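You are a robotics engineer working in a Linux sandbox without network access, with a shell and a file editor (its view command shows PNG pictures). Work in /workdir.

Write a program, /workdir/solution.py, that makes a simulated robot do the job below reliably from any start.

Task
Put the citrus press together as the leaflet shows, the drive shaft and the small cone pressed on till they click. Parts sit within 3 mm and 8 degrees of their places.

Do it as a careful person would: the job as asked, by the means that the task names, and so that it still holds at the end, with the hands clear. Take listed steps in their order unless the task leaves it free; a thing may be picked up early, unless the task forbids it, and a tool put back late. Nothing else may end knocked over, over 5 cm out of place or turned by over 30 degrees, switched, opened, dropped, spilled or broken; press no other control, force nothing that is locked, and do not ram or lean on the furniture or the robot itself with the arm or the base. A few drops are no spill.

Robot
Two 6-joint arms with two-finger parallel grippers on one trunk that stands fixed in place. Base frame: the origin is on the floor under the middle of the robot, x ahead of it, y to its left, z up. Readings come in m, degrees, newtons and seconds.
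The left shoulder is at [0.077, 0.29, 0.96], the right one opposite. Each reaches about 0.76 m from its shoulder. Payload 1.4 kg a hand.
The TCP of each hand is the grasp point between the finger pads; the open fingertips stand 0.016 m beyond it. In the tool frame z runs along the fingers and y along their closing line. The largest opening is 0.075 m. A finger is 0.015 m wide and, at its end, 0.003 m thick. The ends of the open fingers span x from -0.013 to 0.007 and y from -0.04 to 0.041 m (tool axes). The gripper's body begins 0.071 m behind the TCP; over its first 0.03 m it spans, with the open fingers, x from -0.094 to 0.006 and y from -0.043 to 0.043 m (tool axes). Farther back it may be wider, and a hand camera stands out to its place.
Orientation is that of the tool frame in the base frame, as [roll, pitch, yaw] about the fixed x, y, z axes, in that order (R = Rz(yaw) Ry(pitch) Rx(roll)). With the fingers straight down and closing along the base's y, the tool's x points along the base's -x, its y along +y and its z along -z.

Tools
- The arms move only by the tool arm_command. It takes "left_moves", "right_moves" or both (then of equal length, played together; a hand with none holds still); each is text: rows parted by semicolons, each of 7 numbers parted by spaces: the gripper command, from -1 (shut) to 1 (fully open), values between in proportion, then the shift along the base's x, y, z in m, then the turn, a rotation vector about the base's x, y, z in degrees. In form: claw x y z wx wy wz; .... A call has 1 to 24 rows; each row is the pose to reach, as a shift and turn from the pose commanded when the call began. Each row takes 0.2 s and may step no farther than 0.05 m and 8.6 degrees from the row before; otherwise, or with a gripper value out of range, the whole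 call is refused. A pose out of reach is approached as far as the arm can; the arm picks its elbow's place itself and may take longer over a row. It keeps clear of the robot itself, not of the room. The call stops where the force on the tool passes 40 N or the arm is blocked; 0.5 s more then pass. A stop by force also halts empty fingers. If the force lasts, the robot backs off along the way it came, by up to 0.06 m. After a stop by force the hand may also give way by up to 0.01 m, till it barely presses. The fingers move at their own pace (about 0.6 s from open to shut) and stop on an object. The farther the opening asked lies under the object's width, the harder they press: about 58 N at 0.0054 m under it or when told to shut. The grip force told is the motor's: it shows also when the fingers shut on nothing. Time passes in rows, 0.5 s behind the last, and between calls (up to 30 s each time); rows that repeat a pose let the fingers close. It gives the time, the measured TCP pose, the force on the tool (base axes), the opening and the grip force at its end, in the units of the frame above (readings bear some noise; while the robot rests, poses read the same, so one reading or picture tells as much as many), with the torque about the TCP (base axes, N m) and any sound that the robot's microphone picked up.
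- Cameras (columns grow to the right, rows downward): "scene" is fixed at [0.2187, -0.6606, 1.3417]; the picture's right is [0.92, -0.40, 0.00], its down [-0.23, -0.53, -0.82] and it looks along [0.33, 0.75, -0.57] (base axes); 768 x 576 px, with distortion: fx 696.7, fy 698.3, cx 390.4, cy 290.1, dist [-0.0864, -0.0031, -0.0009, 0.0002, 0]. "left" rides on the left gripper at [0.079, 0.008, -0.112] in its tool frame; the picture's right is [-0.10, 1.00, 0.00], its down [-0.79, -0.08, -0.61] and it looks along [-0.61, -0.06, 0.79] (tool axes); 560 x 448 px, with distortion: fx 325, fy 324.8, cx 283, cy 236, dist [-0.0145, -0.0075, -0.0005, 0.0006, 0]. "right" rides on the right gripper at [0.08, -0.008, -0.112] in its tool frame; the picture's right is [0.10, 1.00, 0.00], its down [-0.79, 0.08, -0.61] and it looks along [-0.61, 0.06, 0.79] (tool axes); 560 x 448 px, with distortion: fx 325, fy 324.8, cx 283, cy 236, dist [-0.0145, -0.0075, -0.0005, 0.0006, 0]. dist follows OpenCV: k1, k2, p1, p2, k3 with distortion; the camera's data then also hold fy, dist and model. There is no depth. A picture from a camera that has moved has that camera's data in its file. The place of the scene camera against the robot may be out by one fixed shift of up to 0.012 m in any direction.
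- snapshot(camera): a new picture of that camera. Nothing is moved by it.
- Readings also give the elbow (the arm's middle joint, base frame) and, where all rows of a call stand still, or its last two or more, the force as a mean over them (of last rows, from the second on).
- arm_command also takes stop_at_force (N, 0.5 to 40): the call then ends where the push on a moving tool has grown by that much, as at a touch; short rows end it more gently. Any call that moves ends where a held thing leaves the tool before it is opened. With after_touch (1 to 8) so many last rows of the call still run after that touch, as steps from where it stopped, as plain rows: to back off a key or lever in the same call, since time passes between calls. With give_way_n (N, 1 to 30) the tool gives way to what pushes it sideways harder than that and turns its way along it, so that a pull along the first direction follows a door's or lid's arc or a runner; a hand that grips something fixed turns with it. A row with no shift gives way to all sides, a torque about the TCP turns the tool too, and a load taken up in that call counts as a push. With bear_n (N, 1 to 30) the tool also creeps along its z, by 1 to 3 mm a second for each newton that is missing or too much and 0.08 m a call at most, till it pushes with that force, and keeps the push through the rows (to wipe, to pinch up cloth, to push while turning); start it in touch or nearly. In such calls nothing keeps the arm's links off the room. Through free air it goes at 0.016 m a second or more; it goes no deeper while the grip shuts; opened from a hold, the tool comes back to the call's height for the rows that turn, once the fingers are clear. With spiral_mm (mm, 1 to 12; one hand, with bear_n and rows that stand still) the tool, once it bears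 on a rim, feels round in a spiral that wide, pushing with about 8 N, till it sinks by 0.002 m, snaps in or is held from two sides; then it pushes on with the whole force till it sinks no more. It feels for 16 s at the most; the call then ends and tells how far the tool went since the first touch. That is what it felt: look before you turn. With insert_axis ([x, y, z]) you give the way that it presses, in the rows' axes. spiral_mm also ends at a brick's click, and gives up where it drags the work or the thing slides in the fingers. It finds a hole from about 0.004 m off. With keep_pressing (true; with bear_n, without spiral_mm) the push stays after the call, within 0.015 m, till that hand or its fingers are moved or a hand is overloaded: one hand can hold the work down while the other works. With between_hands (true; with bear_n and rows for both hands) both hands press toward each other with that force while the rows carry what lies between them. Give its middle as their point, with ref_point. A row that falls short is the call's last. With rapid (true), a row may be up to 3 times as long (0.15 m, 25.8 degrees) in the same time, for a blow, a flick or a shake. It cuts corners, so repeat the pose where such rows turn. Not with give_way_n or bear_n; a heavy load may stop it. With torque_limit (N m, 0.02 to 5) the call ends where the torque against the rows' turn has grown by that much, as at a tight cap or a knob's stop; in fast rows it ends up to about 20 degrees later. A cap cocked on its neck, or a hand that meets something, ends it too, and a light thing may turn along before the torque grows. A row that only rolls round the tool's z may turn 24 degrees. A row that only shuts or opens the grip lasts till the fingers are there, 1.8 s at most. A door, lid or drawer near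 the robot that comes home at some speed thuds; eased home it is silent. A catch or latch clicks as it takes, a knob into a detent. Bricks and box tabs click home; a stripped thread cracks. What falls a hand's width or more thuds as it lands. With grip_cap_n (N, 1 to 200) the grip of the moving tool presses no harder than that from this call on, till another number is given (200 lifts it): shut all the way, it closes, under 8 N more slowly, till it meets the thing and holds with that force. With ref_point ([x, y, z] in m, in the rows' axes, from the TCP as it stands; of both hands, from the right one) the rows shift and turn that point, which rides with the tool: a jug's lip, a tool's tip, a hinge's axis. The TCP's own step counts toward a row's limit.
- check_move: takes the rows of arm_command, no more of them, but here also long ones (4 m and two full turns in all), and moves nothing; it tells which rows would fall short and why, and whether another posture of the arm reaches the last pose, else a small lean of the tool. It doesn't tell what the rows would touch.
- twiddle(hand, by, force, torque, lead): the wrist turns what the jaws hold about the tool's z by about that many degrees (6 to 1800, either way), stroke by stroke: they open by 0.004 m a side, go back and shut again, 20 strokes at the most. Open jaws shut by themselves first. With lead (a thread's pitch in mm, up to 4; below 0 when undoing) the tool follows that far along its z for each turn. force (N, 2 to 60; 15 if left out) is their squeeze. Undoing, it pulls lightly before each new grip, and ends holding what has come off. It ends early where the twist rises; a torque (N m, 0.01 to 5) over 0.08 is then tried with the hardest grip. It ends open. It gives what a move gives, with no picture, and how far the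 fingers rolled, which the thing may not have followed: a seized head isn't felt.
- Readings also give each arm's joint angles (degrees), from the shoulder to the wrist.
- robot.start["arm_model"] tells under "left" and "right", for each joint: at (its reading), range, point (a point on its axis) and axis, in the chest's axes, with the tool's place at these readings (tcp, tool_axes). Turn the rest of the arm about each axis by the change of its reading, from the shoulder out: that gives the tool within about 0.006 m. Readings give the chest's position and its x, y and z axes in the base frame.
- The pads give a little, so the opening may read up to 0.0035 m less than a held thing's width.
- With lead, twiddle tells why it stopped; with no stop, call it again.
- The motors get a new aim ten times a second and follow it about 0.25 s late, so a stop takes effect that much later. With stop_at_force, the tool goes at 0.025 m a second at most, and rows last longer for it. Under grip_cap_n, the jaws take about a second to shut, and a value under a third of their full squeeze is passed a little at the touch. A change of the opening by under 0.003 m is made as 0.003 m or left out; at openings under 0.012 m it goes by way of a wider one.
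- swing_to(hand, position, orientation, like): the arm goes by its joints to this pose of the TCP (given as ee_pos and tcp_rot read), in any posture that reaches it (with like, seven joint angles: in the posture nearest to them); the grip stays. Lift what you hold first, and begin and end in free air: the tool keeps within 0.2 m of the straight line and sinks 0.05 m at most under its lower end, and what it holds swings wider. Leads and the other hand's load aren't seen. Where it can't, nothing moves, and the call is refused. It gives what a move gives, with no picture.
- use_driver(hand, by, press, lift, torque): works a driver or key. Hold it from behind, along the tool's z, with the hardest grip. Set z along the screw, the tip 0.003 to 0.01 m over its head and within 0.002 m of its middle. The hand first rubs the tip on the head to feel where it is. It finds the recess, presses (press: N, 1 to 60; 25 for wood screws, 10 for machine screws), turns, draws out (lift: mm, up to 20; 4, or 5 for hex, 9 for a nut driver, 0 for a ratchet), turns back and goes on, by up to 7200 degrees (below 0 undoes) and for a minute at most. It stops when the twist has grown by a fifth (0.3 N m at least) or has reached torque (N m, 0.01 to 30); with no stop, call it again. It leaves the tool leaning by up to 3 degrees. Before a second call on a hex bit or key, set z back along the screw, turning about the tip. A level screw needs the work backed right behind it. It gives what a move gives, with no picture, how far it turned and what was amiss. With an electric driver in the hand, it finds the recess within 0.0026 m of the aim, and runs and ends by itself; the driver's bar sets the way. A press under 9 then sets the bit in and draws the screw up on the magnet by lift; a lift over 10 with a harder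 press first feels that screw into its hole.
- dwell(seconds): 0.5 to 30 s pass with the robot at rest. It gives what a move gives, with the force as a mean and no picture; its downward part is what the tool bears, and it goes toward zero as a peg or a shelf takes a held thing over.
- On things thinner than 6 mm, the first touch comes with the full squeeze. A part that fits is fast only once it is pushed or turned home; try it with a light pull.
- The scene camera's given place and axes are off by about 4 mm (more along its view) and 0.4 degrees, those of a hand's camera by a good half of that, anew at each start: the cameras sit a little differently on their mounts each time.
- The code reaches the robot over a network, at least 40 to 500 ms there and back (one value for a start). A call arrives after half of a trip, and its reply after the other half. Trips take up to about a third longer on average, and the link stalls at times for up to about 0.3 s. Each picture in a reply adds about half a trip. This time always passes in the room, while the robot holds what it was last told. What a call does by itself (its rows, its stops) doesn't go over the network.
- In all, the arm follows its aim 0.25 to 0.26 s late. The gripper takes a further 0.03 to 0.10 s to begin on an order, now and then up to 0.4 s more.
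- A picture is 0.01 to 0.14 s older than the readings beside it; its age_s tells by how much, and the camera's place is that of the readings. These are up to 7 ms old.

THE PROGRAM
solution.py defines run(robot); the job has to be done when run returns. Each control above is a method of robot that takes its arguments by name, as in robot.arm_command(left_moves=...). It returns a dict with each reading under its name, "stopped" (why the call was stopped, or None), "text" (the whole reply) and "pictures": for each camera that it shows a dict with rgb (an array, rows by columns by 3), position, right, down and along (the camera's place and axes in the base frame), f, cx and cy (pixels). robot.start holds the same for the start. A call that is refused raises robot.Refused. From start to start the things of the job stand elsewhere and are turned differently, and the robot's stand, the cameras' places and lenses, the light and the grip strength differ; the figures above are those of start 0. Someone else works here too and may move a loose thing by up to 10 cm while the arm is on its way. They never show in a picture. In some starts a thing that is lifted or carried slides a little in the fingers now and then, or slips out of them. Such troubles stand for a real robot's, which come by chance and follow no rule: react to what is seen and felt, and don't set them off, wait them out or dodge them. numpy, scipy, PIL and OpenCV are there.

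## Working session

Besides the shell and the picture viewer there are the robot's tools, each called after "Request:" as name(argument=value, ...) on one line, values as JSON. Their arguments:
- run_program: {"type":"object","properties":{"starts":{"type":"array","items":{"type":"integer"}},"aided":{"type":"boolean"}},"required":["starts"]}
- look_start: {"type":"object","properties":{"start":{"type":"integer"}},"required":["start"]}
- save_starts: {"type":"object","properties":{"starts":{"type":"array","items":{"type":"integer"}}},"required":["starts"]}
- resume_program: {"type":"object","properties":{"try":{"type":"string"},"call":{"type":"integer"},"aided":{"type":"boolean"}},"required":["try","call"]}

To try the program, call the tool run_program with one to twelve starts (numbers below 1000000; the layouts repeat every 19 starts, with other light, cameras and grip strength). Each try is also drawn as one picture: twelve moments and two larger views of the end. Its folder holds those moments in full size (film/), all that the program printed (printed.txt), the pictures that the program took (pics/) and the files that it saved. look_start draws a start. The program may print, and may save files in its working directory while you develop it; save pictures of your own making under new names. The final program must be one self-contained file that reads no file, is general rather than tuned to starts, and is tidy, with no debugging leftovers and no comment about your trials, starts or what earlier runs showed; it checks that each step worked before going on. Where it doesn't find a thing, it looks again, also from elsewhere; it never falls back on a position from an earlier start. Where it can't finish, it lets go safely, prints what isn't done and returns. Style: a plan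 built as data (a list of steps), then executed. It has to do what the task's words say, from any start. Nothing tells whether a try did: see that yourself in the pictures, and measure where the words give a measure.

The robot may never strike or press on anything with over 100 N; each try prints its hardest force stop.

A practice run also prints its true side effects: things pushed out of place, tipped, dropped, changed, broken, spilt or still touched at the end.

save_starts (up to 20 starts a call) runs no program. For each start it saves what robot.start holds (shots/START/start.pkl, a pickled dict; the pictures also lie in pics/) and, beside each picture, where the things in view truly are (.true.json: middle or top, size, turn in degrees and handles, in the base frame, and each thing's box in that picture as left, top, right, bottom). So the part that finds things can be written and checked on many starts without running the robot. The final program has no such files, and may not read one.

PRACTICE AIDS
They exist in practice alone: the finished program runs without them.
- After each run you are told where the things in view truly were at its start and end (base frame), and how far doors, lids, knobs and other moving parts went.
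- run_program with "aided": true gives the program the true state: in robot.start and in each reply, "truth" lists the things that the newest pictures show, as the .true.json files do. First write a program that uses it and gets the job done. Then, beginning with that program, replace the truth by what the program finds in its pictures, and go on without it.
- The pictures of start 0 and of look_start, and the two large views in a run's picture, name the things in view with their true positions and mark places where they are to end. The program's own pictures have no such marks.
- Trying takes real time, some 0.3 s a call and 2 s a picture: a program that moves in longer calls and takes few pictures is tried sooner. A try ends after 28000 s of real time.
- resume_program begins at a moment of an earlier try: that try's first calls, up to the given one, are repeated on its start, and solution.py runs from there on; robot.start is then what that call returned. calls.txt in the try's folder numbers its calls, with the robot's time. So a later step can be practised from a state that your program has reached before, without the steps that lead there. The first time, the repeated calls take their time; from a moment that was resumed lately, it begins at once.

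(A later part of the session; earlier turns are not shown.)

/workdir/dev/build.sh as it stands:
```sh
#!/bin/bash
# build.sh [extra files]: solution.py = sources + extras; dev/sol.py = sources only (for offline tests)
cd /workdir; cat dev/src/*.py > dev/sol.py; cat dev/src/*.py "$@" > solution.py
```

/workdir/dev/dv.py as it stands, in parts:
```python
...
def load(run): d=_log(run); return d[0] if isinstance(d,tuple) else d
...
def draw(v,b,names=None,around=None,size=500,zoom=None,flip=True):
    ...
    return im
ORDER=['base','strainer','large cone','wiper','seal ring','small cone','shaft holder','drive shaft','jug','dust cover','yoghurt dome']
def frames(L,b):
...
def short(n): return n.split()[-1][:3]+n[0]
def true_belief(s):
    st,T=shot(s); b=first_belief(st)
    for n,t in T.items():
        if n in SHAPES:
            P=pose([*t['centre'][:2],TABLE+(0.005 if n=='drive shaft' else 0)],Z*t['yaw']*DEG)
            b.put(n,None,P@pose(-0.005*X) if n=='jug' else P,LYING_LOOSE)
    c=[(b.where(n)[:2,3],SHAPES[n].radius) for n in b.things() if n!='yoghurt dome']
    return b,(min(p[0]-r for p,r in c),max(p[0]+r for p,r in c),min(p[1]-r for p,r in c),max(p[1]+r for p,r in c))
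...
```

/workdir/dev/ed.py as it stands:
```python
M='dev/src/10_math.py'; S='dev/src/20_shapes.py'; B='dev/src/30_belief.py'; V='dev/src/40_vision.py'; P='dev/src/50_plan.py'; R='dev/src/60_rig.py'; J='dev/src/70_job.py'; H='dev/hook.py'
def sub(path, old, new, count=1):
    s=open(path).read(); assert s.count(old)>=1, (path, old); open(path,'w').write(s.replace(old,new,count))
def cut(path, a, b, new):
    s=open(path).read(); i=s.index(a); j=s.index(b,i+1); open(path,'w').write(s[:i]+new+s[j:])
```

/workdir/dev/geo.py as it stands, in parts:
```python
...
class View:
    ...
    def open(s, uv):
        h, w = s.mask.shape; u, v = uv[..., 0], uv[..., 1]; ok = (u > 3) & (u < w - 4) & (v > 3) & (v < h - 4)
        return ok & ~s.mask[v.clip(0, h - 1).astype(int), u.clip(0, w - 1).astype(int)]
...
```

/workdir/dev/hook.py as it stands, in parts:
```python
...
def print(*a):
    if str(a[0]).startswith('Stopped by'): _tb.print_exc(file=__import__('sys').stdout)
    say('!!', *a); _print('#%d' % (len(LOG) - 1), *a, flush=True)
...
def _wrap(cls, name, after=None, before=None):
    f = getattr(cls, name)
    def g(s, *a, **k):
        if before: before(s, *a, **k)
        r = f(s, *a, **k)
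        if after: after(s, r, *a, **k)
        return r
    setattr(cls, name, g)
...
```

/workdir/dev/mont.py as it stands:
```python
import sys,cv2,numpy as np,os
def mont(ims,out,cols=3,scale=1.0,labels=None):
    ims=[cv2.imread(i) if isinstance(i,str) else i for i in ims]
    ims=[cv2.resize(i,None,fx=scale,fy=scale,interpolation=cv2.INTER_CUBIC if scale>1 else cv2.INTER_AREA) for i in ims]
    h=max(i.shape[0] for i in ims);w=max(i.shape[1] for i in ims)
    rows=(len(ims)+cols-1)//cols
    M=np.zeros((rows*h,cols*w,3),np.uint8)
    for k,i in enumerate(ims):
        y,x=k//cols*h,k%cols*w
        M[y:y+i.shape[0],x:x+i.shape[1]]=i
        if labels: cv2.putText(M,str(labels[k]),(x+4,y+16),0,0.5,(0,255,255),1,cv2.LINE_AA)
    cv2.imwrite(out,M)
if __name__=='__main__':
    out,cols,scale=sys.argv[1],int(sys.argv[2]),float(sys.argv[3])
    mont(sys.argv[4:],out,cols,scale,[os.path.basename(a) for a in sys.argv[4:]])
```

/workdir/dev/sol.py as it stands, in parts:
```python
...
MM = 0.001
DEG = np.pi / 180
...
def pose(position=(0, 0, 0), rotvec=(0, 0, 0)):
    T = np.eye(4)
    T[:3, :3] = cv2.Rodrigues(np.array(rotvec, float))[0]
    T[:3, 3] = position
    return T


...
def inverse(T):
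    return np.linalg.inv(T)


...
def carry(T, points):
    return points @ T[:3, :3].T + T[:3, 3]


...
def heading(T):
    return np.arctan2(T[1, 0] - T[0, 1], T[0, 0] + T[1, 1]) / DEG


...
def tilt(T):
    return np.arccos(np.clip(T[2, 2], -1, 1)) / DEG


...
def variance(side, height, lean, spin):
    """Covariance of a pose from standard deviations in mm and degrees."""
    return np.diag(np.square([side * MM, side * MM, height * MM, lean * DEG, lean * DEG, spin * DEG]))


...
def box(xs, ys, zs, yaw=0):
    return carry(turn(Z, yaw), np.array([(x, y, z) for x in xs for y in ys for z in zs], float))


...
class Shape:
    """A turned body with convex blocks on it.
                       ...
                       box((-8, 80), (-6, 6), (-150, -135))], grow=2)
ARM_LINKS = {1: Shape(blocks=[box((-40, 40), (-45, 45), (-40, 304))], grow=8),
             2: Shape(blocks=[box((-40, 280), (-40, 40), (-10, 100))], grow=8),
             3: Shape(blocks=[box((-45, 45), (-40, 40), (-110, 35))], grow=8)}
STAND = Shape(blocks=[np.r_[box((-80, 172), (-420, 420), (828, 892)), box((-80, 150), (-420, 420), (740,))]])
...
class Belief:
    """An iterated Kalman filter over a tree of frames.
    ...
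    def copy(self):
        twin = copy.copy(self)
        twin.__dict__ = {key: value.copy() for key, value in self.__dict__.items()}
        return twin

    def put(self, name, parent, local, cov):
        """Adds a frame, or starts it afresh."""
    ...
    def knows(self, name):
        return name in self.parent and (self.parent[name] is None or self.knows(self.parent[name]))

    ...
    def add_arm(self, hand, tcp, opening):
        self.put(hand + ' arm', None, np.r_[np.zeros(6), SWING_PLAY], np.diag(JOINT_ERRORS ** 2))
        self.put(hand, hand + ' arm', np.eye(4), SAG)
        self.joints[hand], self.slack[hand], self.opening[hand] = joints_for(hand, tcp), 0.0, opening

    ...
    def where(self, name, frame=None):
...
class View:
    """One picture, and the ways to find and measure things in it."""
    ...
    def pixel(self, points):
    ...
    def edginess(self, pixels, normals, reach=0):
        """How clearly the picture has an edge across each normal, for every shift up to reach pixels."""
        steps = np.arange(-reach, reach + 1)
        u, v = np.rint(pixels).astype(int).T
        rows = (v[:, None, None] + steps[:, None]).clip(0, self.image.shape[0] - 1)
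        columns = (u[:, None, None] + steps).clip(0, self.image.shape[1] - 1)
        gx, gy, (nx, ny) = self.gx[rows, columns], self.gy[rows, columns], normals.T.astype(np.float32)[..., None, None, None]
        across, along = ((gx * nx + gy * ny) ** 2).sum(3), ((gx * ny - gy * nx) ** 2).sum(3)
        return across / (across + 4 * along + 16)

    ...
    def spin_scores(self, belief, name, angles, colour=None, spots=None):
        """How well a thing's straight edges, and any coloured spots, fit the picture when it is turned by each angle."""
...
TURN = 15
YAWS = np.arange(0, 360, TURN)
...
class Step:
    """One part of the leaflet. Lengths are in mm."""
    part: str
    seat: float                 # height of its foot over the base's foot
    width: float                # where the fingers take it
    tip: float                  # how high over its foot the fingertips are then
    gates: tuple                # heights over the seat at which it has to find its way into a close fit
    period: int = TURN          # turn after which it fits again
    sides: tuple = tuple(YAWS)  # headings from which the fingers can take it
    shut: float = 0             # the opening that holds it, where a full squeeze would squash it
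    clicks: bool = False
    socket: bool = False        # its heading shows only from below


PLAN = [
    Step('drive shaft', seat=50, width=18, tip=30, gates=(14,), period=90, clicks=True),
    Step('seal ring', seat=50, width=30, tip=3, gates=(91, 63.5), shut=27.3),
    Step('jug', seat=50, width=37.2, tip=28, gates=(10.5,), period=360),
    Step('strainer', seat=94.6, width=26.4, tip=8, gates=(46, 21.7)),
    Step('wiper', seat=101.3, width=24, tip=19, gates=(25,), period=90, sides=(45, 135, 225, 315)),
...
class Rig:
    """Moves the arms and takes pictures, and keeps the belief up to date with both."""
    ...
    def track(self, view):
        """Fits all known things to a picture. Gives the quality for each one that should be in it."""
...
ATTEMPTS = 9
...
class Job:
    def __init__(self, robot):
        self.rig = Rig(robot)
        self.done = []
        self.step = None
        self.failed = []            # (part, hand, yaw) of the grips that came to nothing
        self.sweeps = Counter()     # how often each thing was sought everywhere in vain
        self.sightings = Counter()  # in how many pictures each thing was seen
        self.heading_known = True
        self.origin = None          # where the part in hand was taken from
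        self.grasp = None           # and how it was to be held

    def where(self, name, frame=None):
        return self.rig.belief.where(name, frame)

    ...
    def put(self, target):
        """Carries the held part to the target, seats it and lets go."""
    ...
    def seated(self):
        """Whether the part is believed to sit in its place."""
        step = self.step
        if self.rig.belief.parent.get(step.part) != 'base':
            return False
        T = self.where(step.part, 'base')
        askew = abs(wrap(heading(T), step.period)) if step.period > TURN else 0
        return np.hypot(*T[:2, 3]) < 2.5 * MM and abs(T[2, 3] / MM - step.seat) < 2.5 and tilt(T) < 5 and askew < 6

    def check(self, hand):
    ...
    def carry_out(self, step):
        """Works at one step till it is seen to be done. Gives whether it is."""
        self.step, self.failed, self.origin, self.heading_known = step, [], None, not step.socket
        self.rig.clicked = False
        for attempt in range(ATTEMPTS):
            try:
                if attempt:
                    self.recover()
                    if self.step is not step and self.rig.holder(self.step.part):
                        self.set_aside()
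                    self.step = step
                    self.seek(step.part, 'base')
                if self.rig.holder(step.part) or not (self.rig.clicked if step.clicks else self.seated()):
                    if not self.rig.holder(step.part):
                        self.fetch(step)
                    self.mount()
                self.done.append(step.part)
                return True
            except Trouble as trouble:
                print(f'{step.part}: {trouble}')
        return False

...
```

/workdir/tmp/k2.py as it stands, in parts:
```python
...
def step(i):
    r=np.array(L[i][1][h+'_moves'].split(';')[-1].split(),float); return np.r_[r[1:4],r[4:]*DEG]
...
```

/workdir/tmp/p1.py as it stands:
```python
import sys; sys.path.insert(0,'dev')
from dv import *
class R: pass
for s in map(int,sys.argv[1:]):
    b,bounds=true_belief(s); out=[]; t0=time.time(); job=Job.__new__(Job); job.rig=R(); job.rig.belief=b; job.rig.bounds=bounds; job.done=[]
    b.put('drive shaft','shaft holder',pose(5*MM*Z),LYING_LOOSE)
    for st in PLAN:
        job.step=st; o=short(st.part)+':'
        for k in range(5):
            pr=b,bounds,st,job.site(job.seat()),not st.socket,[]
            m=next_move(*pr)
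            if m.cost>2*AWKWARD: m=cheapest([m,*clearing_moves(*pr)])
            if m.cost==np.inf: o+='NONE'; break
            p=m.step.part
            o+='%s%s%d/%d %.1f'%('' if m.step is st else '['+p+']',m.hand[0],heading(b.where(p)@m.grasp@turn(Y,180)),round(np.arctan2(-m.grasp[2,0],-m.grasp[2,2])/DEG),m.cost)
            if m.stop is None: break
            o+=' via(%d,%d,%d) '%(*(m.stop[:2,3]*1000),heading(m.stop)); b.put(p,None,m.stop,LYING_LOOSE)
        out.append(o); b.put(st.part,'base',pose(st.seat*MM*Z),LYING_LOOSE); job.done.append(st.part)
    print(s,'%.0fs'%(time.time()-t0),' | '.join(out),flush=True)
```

```bash
cd /workdir && cp dev/sol.py /tmp/sol_old.py && (python tmp/p1.py 7 8 13 14 18 > tmp/before_a.txt & python tmp/p1.py 0 2 6 11 12 17 > tmp/before_b.txt; wait) && PYTHONPATH=dev python - <<'E'
from ed import *
sub(S,"3: Shape(blocks=[box((-45, 45), (-40, 40), (-110, 35))], grow=8)}","3: Shape(blocks=[box((-45, 45), (-40, 40), (-110, 35)), box((40, 105), (-32, 32), (-106, -35))], grow=8)}")
E
cat dev/src/*.py > dev/sol.py; (python tmp/p1.py 7 8 13 14 18 > tmp/after_a.txt & python tmp/p1.py 0 2 6 11 12 17 > tmp/after_b.txt; wait); for f in a b; do paste -d'\n' tmp/before_$f.txt tmp/after_$f.txt; done
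```

```text
7 36s shad:r82/8 2.4 | rins:l-149/50 7.0 | jugj:l50/22 2.4 | strs:r18/22 1.5 | wipw:l-36/22 1.5 | cons:l-80/22 1.8 | conl:[dust cover]l-55/22 7.3 via(350,98,-59) r36/-28 4.2 | covd:r59/29 1.8
7 38s shad:r82/8 2.4 | rins:l-149/50 7.0 | jugj:l50/22 2.9 | strs:r18/22 1.5 | wipw:l-36/22 1.5 | cons:l-80/22 1.8 | conl:[dust cover]l-55/22 7.5 via(350,98,-59) r6/-28 4.5 | covd:r59/29 1.8
8 45s shad:l-39/-14 3.7 | rins:[wiper]l-67/22 10.1 via(372,42,90) l2/-35 7.2 | jugj:l-40/22 1.8 | strs:r19/22 1.6 | wipw:l-45/36 2.3 | cons:r73/-14 6.5 | conl:r73/-35 7.2 | covd:r22/22 1.4
8 67s shad:l-39/-14 3.7 | rins:[wiper]l-67/22 10.3 via(372,42,90) r2/-35 7.3 | jugj:l-40/22 1.8 | strs:r19/22 1.6 | wipw:l-45/36 2.3 | cons:[dust cover]r22/22 8.2 via(444,-199,-90) r-62/-14 5.6 | conl:r-62/-35 5.7 | covd:r14/22 1.4
13 31s shad:r56/22 1.4 | rins:r42/36 3.2 | jugj:l50/22 2.4 | strs:r15/22 1.5 | wipw:r130/22 2.4 | cons:r83/8 3.7 | conl:[dust cover]r28/22 7.2 via(440,-161,-105) r35/-28 4.2 | covd:r14/22 1.5
13 41s shad:r56/22 1.4 | rins:r42/36 3.2 | jugj:l35/22 2.5 | strs:r15/22 1.5 | wipw:r130/22 2.4 | cons:r83/8 3.7 | conl:[dust cover]r28/22 7.6 via(440,-161,-105) l-159/43 5.0 | covd:r14/22 1.5
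14 42s shad:r74/22 1.8 | rins:r84/43 3.6 | jugj:l35/22 2.4 | strs:r36/22 1.6 | wipw:l-44/22 2.0 | cons:l-57/22 1.7 | conl:[dust cover]r44/22 7.8 via(422,-45,75) r29/-28 4.8 | covd:l-45/22 1.4
14 40s shad:r74/22 1.8 | rins:r84/43 3.6 | jugj:l35/22 2.5 | strs:r36/22 1.6 | wipw:l-44/22 2.0 | cons:l-57/22 1.7 | conl:[dust cover]r44/22 7.8 via(422,-45,75) l-1/-28 4.8 | covd:l-45/22 1.4
18 23s shad:r83/22 2.2 | rins:l-84/36 3.5 | jugj:l50/36 3.6 | strs:r29/22 1.7 | wipw:r48/22 1.7 | cons:r76/22 1.8 | conl:l-84/29 2.5 | covd:r16/22 1.3
18 21s shad:r83/22 2.2 | rins:l-84/36 3.5 | jugj:l50/36 3.6 | strs:r29/22 1.7 | wipw:r48/22 1.7 | cons:r76/22 1.8 | conl:l-84/29 2.5 | covd:r16/22 1.3
0 15s shad:r31/36 2.3 | rins:r19/36 3.0 | jugj:l-9/36 6.5 via(386,-27,14) r120/36 3.1 | strs:r28/36 2.9 | wipw:r37/36 2.6 | cons:r30/36 2.6 | conl:r25/36 2.1 | covd:r15/50 2.8
0 17s shad:r31/36 2.3 | rins:r19/36 3.0 | jugj:l-9/36 6.5 via(386,-27,14) r120/36 3.1 | strs:r28/36 2.9 | wipw:r37/36 2.6 | cons:r30/36 2.6 | conl:r25/36 2.1 | covd:r15/50 2.8
2 20s shad:r65/22 1.6 | rins:r38/36 2.9 | jugj:l50/36 3.9 | strs:r28/22 1.7 | wipw:r29/22 2.0 | cons:r71/22 1.7 | conl:r67/22 1.5 | covd:r6/22 1.6
2 22s shad:r65/22 1.6 | rins:r38/36 2.9 | jugj:l50/36 3.9 | strs:r28/22 1.7 | wipw:r29/22 2.0 | cons:r71/22 1.7 | conl:r67/22 1.5 | covd:r6/22 1.6
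6 25s shad:r54/15 1.6 | rins:r35/36 3.0 | jugj:l-25/22 4.7 via(364,-57,-75) r44/22 1.1 | strs:r18/22 1.6 | wipw:r51/22 1.7 | cons:r82/22 1.9 | conl:l-75/36 1.9 | covd:r15/29 1.7
6 27s shad:r54/15 1.6 | rins:r35/36 3.0 | jugj:l-25/22 4.7 via(364,-57,-75) r44/22 1.1 | strs:r18/22 1.6 | wipw:r51/22 1.7 | cons:r82/22 1.9 | conl:l-75/36 1.9 | covd:r15/29 1.7
11 15s shad:l-28/43 2.2 | rins:r67/43 3.4 | jugj:l-9/29 7.1 via(386,24,-75) r44/43 2.7 | strs:r16/43 2.4 | wipw:r42/43 2.9 | cons:r20/50 2.9 | conl:r39/43 2.0 | covd:r29/50 2.8
11 19s shad:l-28/43 2.2 | rins:r67/43 3.4 | jugj:l-9/29 7.1 via(386,24,-75) r44/43 2.7 | strs:r16/43 2.4 | wipw:r42/43 2.9 | cons:r20/50 2.9 | conl:r39/43 2.0 | covd:r29/50 2.8
12 16s shad:l-20/29 1.7 | rins:r34/36 3.0 | jugj:l-25/29 6.7 via(456,100,90) l-120/36 3.1 | strs:r37/36 2.4 | wipw:l37/36 3.0 | cons:l-31/36 2.1 | conl:l-29/36 1.9 | covd:l-47/43 2.4
12 21s shad:l-20/29 1.7 | rins:r34/36 3.0 | jugj:l-25/29 6.7 via(456,100,90) l-120/36 3.1 | strs:r37/36 2.4 | wipw:l37/36 3.0 | cons:l-31/36 2.1 | conl:l-29/36 1.9 | covd:l-47/43 2.4
17 24s shad:r76/22 1.7 | rins:r76/36 4.0 | jugj:l-9/22 1.2 | strs:r17/22 1.6 | wipw:r47/22 1.7 | cons:r66/22 1.6 | conl:l-75/22 1.2 | covd:r29/22 1.5
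17 26s shad:r76/22 1.7 | rins:r76/36 4.0 | jugj:l-9/22 1.2 | strs:r17/22 1.6 | wipw:r47/22 1.7 | cons:r66/22 1.6 | conl:l-75/22 1.2 | covd:r29/22 1.5
```

```bash
cd /workdir && cat > tmp/jh.py <<'E'
import sys,os; sys.path.insert(0,'/workdir/dev')
from dv import *
run,x,y,yaw,lo,hi=sys.argv[1],*map(float,sys.argv[2:7]); ims=[];lab=[]
for f in sorted(glob.glob(f'/workdir/runs/{run}/pics/*.png')):
    n,c=os.path.basename(f)[:-4].split('_')
    if not lo<=int(n)<=hi: continue
    j=json.load(open(f[:-3]+'json')); j['rgb']=cv2.imread(f)[:,:,::-1].copy(); v=View(c,j)
    T=pose(j['position'],Rotation.from_matrix(np.array([j['right'],j['down'],j['along']]).T).as_rotvec())
    u=v.pixel(carry(inverse(T),np.array([[x,y,.83]])))[0]; d=np.linalg.norm(T[:3,3]-(x,y,.83)); k=-150/(325*.1/d)
    if not(-40<u[0]<600 and -60<u[1]<400): continue
    ims.append(cv2.warpAffine(cv2.imread(f),np.array([[k,0,150-k*u[0]],[0,k,150-k*u[1]]]),(300,300),flags=cv2.INTER_CUBIC)); lab.append(n+c[0])
print(lab); mont(ims[:20],'/workdir/tmp/a.png',5,1,lab)
E
python tmp/jh.py 022_start109 .415 .085 -90 150 600
```

```text
['162r', '164l', '177r', '181r', '182l', '220r', '224l', '239l', '252l', '264l', '269r', '272r', '283r', '286r', '289r', '312r', '334r', '338l', '341l', '345l', '348l', '352l', '366l', '369l', '372l', '380l', '384r', '387l', '391l', '413l', '431l', '435r', '439r', '444r', '448r', '473l', '477l', '492l', '509l', '519l', '540l']
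```

View /workdir/tmp/a.png

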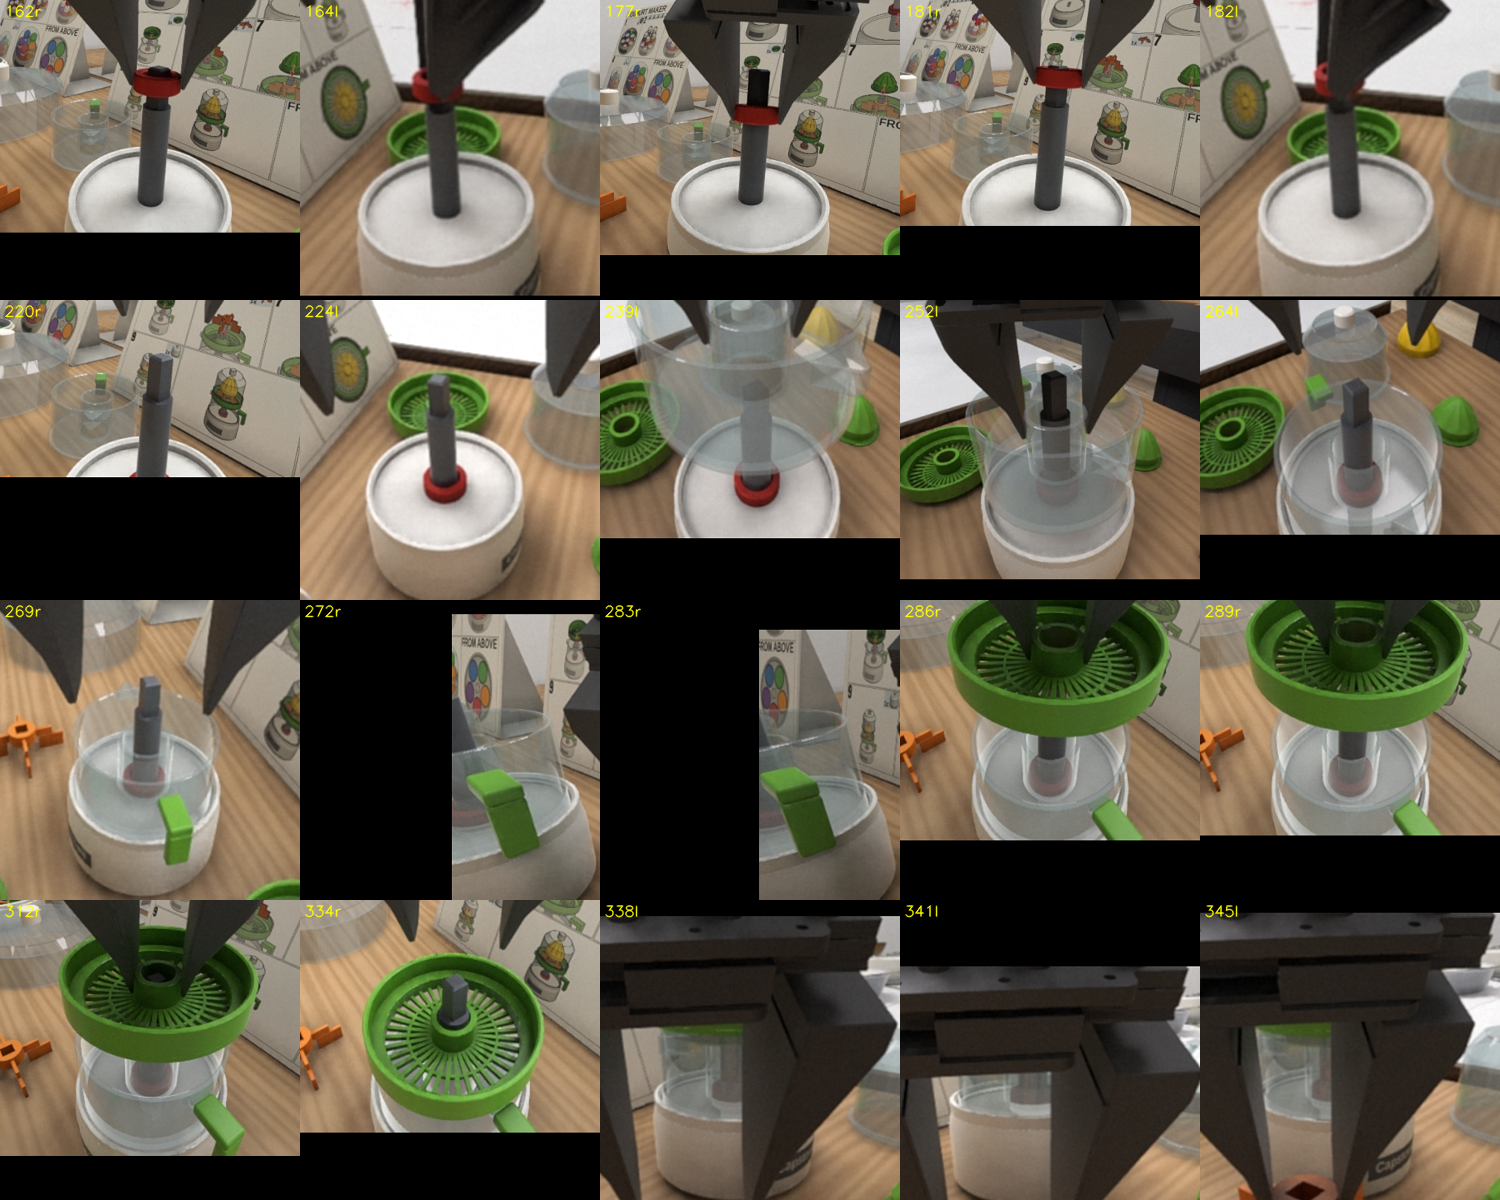

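```bash
cd /workdir && cat > tmp/jh2.py <<'E'
import sys,os; sys.path.insert(0,'/workdir/dev')
from dv import *
run,s,shaft=sys.argv[1],int(sys.argv[2]),float(sys.argv[3]); ims=[];lab=[]
for item in sys.argv[4:]:
    k,upto=item.split(':'); f=f'/workdir/runs/{run}/pics/{k}.png'; c=k.split('_')[1]
    j=json.load(open(f[:-3]+'json')); j['rgb']=cv2.imread(f)[:,:,::-1].copy(); v=View(c,j)
    T=pose(j['position'],Rotation.from_matrix(np.array([j['right'],j['down'],j['along']]).T).as_rotvec())
    b0,_=true_belief(s); b=Belief(); tight=variance(.5,.2,.1,.5)
    mount=b0.local[c+' lens']; b.add_arm(c,T@inverse(mount),.05); b.put(c+' lens',c,mount,variance(2.2,2.2,.2,.2))
    b.put('base',None,b0.where('base'),tight)
    for i,st in enumerate(PLAN):
        if i<int(upto): b.put(st.part,'base',pose(st.seat*MM*Z,Z*DEG*(shaft if i==0 else 0)),variance(.5,.3,.3,4 if st.part=='jug' else .5))
        elif i>int(upto) and b0.knows(st.part): b.put(st.part,None,b0.where(st.part),variance(1,.2,.1,2))
    r=Rig.__new__(Rig); r.belief=b; r.holder=lambda n: c
    seen=r.track(v); a=np.arange(-15,15.1,.5); sc=v.spin_scores(r.belief,'jug',a); h=heading(r.belief.where('jug','base'))
    print(k,'fit %.1f scan %.1f (%.0f)'%(h,h+a[sc.argmax()],sc.max()),{short(n):round(q,2) for n,q in seen.items()})
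    ims.append(draw(v,r.belief,['jug','base','drive shaft'],around='jug',size=380)); lab.append(k)
mont(ims,'/workdir/tmp/a.png',4,1,lab)
E
python tmp/jh2.py 022_start109 14 -2 264_left:3 269_right:3 272_right:3 334_right:4 384_right:5 435_right:6 439_right:6 540_left:8
```

```text
264_left fit -5.6 scan -5.6 (27) {'basb': np.float64(0.77), 'jugj': np.float64(1.06), 'covd': np.float64(0.75), 'cons': np.float64(0.81), 'shad': np.float64(1.02), 'rins': np.float64(0.65), 'conl': np.float64(0.94)}
269_right fit -5.2 scan -5.7 (37) {'basb': np.float64(0.93), 'wipw': np.float64(0.93), 'jugj': np.float64(0.91), 'cons': np.float64(1.07), 'shad': np.float64(1.04), 'rins': np.float64(0.62)}
272_right fit -3.2 scan -3.2 (56) {'basb': np.float64(1.01), 'jugj': np.float64(1.0), 'rins': np.float64(0.54), 'shad': np.float64(0.99)}
334_right fit -4.5 scan -4.5 (8) {'strs': np.float64(0.91), 'shad': np.float64(1.01), 'basb': np.float64(1.0), 'jugj': np.float64(1.13)}
384_right fit 0.0 scan -15.0 (0) {'strs': np.float64(0.95), 'wipw': np.float64(1.03), 'shad': np.float64(0.75)}
435_right fit -2.5 scan -3.0 (39) {'strs': np.float64(0.8), 'basb': np.float64(0.37), 'covd': np.float64(0.22), 'cons': np.float64(0.71), 'rins': np.float64(0.34), 'wipw': np.float64(0.59), 'jugj': np.float64(1.16)}
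439_right fit -4.2 scan -4.2 (40) {'covd': np.float64(0.18), 'strs': np.float64(0.82), 'basb': np.float64(0.46), 'rins': np.float64(0.25), 'jugj': np.float64(1.09), 'wipw': np.float64(0.62)}
540_left fit 0.3 scan 0.3 (8) {'strs': np.float64(0.43), 'covd': np.float64(1.16), 'conl': np.float64(0.49), 'wipw': np.float64(0.33), 'jugj': np.float64(0.89)}
```

View /workdir/tmp/a.png

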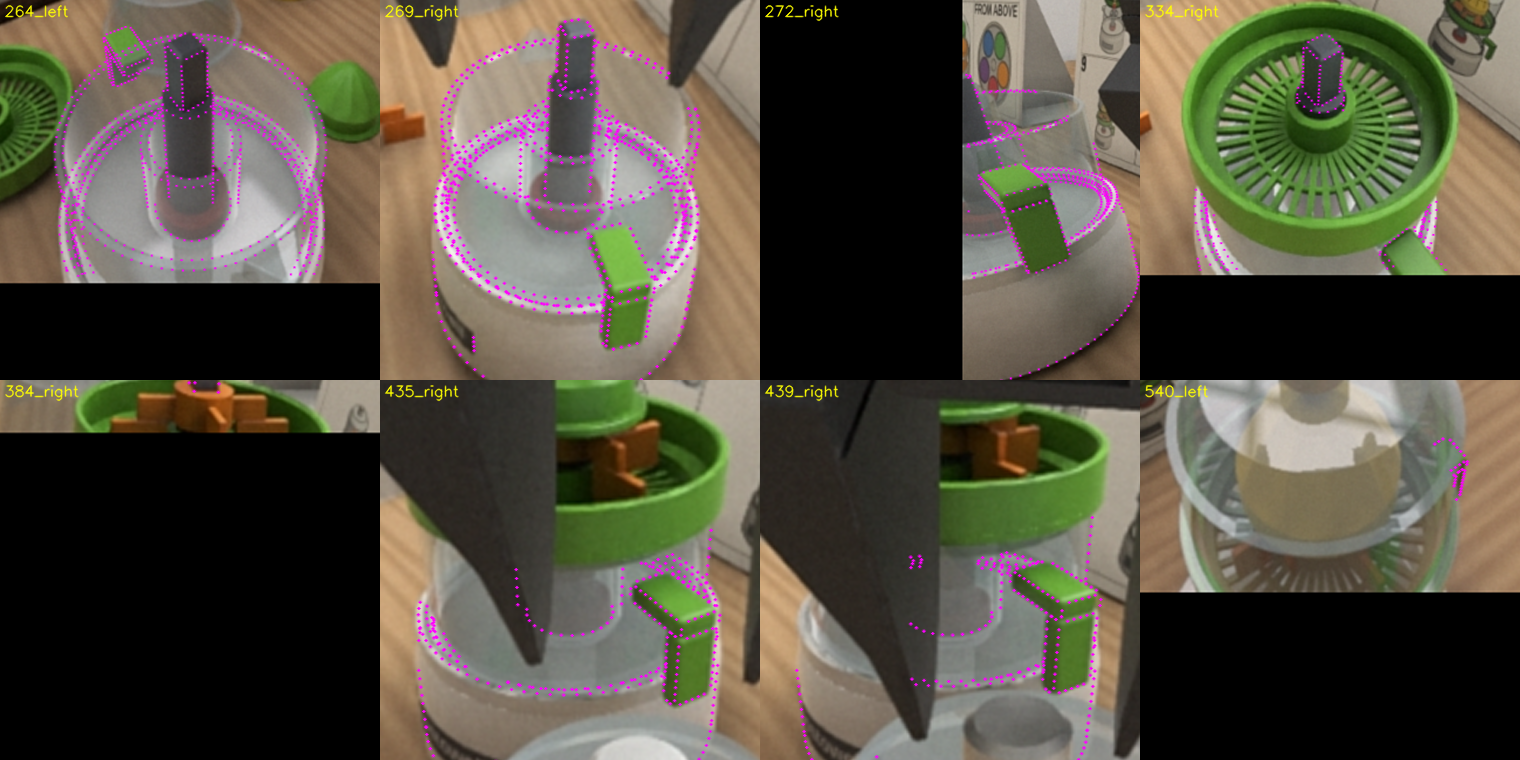

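```bash
cd /workdir; for r in 018 019 020; do grep -h "DONE jugj" runs/${r}_*/detail.txt | sed 's/.*head \([-0-9.]*\).*/\1/' | tr '\n' ' '; echo; done; echo wiper; grep -h "DONE wipw" runs/020_*/detail.txt | sed 's/.*head \([-0-9.]*\).*/\1/' | tr '\n' ' '; echo; grep -h "DONE jugj" runs/020_*/detail.txt | cut -c1-70;  grep -h "DONE covd" runs/020_*/detail.txt | cut -c1-70
```

```text
0.5 -3.8 0.1 0.4 0.2 0.2 1.4 0.8 -1.0 -0.5 0.2 -0.1 
-0.0 -2.7 -3.9 -3.0 -2.4 -0.6 0.4 0.6 -0.1 -0.1 0.0 
0.3 -0.1 -0.1 -0.9 -0.3 -0.2 -0.9 -0.1 0.3 -1.5 -1.2 -0.4 
wiper
-179.7 90.1 89.9 179.5 0.1 89.9 90.2 90.2 -0.3 89.9 179.1 90.1 
#217 DONE jugj in base: [-0.2  0.2 49.8] tilt 0.2 head 0.3 t 379 real 
#240 DONE jugj in base: [ 0.4 -0.1 50. ] tilt 0.2 head -0.1 t 501 real
#166 DONE jugj in base: [ 0.5  0.3 50.8] tilt 1.3 head -0.1 t 300 real
#220 DONE jugj in base: [ 0.3 -0.5 50.3] tilt 0.3 head -0.9 t 444 real
#193 DONE jugj in base: [ 0.1 -0.3 50.2] tilt 0.9 head -0.3 t 320 real
#183 DONE jugj in base: [-0.5 -0.7 49.9] tilt 0.3 head -0.2 t 289 real
#202 DONE jugj in base: [ 0.5 -0.  50.3] tilt 0.8 head -0.9 t 344 real
#183 DONE jugj in base: [ 0.9 -0.4 50.6] tilt 1.0 head -0.1 t 296 real
#154 DONE jugj in base: [-0.7  0.3 50.1] tilt 0.2 head 0.3 t 238 real 
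#198 DONE jugj in base: [ 0.6 -0.3 50. ] tilt 1.5 head -1.5 t 310 real
#219 DONE jugj in base: [-0.5  0.5 50. ] tilt 1.4 head -1.2 t 352 real
#170 DONE jugj in base: [ 0.3 -0.5 50.4] tilt 0.7 head -0.4 t 272 real
#506 DONE covd in base: [  0.   -0.6 112.1] tilt 0.2 head 90.3 t 778 r
#482 DONE covd in base: [  0.4  -0.6 111.5] tilt 0.2 head 90.2 t 949 r
#424 DONE covd in base: [ -0.1  -0.5 111.5] tilt 0.5 head 75.0 t 672 r
#447 DONE covd in base: [ -0.2  -0.9 111.2] tilt 0.2 head -165.0 t 826
#477 DONE covd in base: [  0.5  -1.  110.6] tilt 0.6 head 89.9 t 749 r
#400 DONE covd in base: [ -0.7  -0.5 111.1] tilt 0.5 head 105.1 t 611 
#390 DONE covd in base: [  0.6  -0.8 111.5] tilt 0.5 head 90.0 t 654 r
#401 DONE covd in base: [ -0.3  -0.4 110.7] tilt 0.2 head 105.2 t 631 
#379 DONE covd in base: [ -0.4  -0.8 110.9] tilt 0.2 head 15.0 t 531 r
#448 DONE covd in base: [  0.6  -0.4 110.9] tilt 0.3 head 89.7 t 666 r
#448 DONE covd in base: [ -0.5  -0.4 112. ] tilt 0.5 head 104.9 t 660 
#384 DONE covd in base: [  0.   -0.3 110.9] tilt 0.4 head 104.8 t 557 
```

```bash
cd /workdir && PYTHONPATH=dev python - <<'E'
from ed import *
sub(P,"""    sides: tuple = tuple(YAWS)""","""    leeway: float = 6           # degrees by which it may sit turned from such a fit
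    sides: tuple = tuple(YAWS)""")
sub(P,"gates=(10.5,), period=360),","gates=(10.5,), period=360, leeway=3.5),")
sub(J,"tilt(T) < 5 and askew < 6","tilt(T) < 5 and askew < leeway")
sub(J,"""if step.period > TURN else 0
        return np.hypot""","""if step.period > TURN else 0
        leeway = step.leeway if self.attempt < ATTEMPTS - 3 else Step.leeway
        return np.hypot""")
sub(J,"""        for attempt in range(ATTEMPTS):
            try:
                if attempt:
""","""        for attempt in range(ATTEMPTS):
            self.attempt = attempt
            try:
                if attempt:
""")
sub(J,"""        self.step = None
        self.failed""","""        self.step, self.attempt = None, 0
        self.failed""")
sub(S,"ARM_LINKS = {1:","ROLL_MOTOR = box((40, 105), (-32, 32), (-106, -35))\nARM_LINKS = {1:")
sub(S,"(-110, 35)), box((40, 105), (-32, 32), (-106, -35))]","(-110, 35)), ROLL_MOTOR]")
sub(V,"""        gx, gy, (nx, ny) = self.gx[rows, columns], self.gy[rows, columns], normals.T.astype(np.float32)[..., None, None, None]
""","""        gx, gy = self.gx[rows, columns], self.gy[rows, columns]
        nx, ny = normals.T.astype(np.float32)[..., None, None, None]
""")
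E
cat > tmp/force.py <<'E'

_seated = Job.seated; _FORCE = [True]
def _s(s): return False if s.step.part == 'jug' and _FORCE[0] else _seated(s)
Job.seated = _s
_wrap(Job, 'pick', before=lambda s, m: m.step.part == 'jug' and s.rig.belief.parent['jug'] == 'base' and _FORCE.__setitem__(0, False))
E
dev/build.sh dev/hook.py tmp/force.py; (cd dev && python -c "import sol; print(sol.PLAN[2].leeway, sol.Step.leeway)"); diff dev/final_v9.py dev/sol.py
```

```text
3.5 6
317a318
> ROLL_MOTOR = box((40, 105), (-32, 32), (-106, -35))
320c321
<              3: Shape(blocks=[box((-45, 45), (-40, 40), (-110, 35))], grow=8)}
---
>              3: Shape(blocks=[box((-45, 45), (-40, 40), (-110, 35)), ROLL_MOTOR], grow=8)}
698c699,700
<         gx, gy, (nx, ny) = self.gx[rows, columns], self.gy[rows, columns], normals.T.astype(np.float32)[..., None, None, None]
---
>         gx, gy = self.gx[rows, columns], self.gy[rows, columns]
>         nx, ny = normals.T.astype(np.float32)[..., None, None, None]
928a931
>     leeway: float = 6           # degrees by which it may sit turned from such a fit
938c941
<     Step('jug', seat=50, width=37.2, tip=28, gates=(10.5,), period=360),
---
>     Step('jug', seat=50, width=37.2, tip=28, gates=(10.5,), period=360, leeway=3.5),
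1457c1460
<         self.step = None
---
>         self.step, self.attempt = None, 0
1812c1815,1816
<         return np.hypot(*T[:2, 3]) < 2.5 * MM and abs(T[2, 3] / MM - step.seat) < 2.5 and tilt(T) < 5 and askew < 6
---
>         leeway = step.leeway if self.attempt < ATTEMPTS - 3 else Step.leeway
>         return np.hypot(*T[:2, 3]) < 2.5 * MM and abs(T[2, 3] / MM - step.seat) < 2.5 and tilt(T) < 5 and askew < leeway
1902a1907
>             self.attempt = attempt
```

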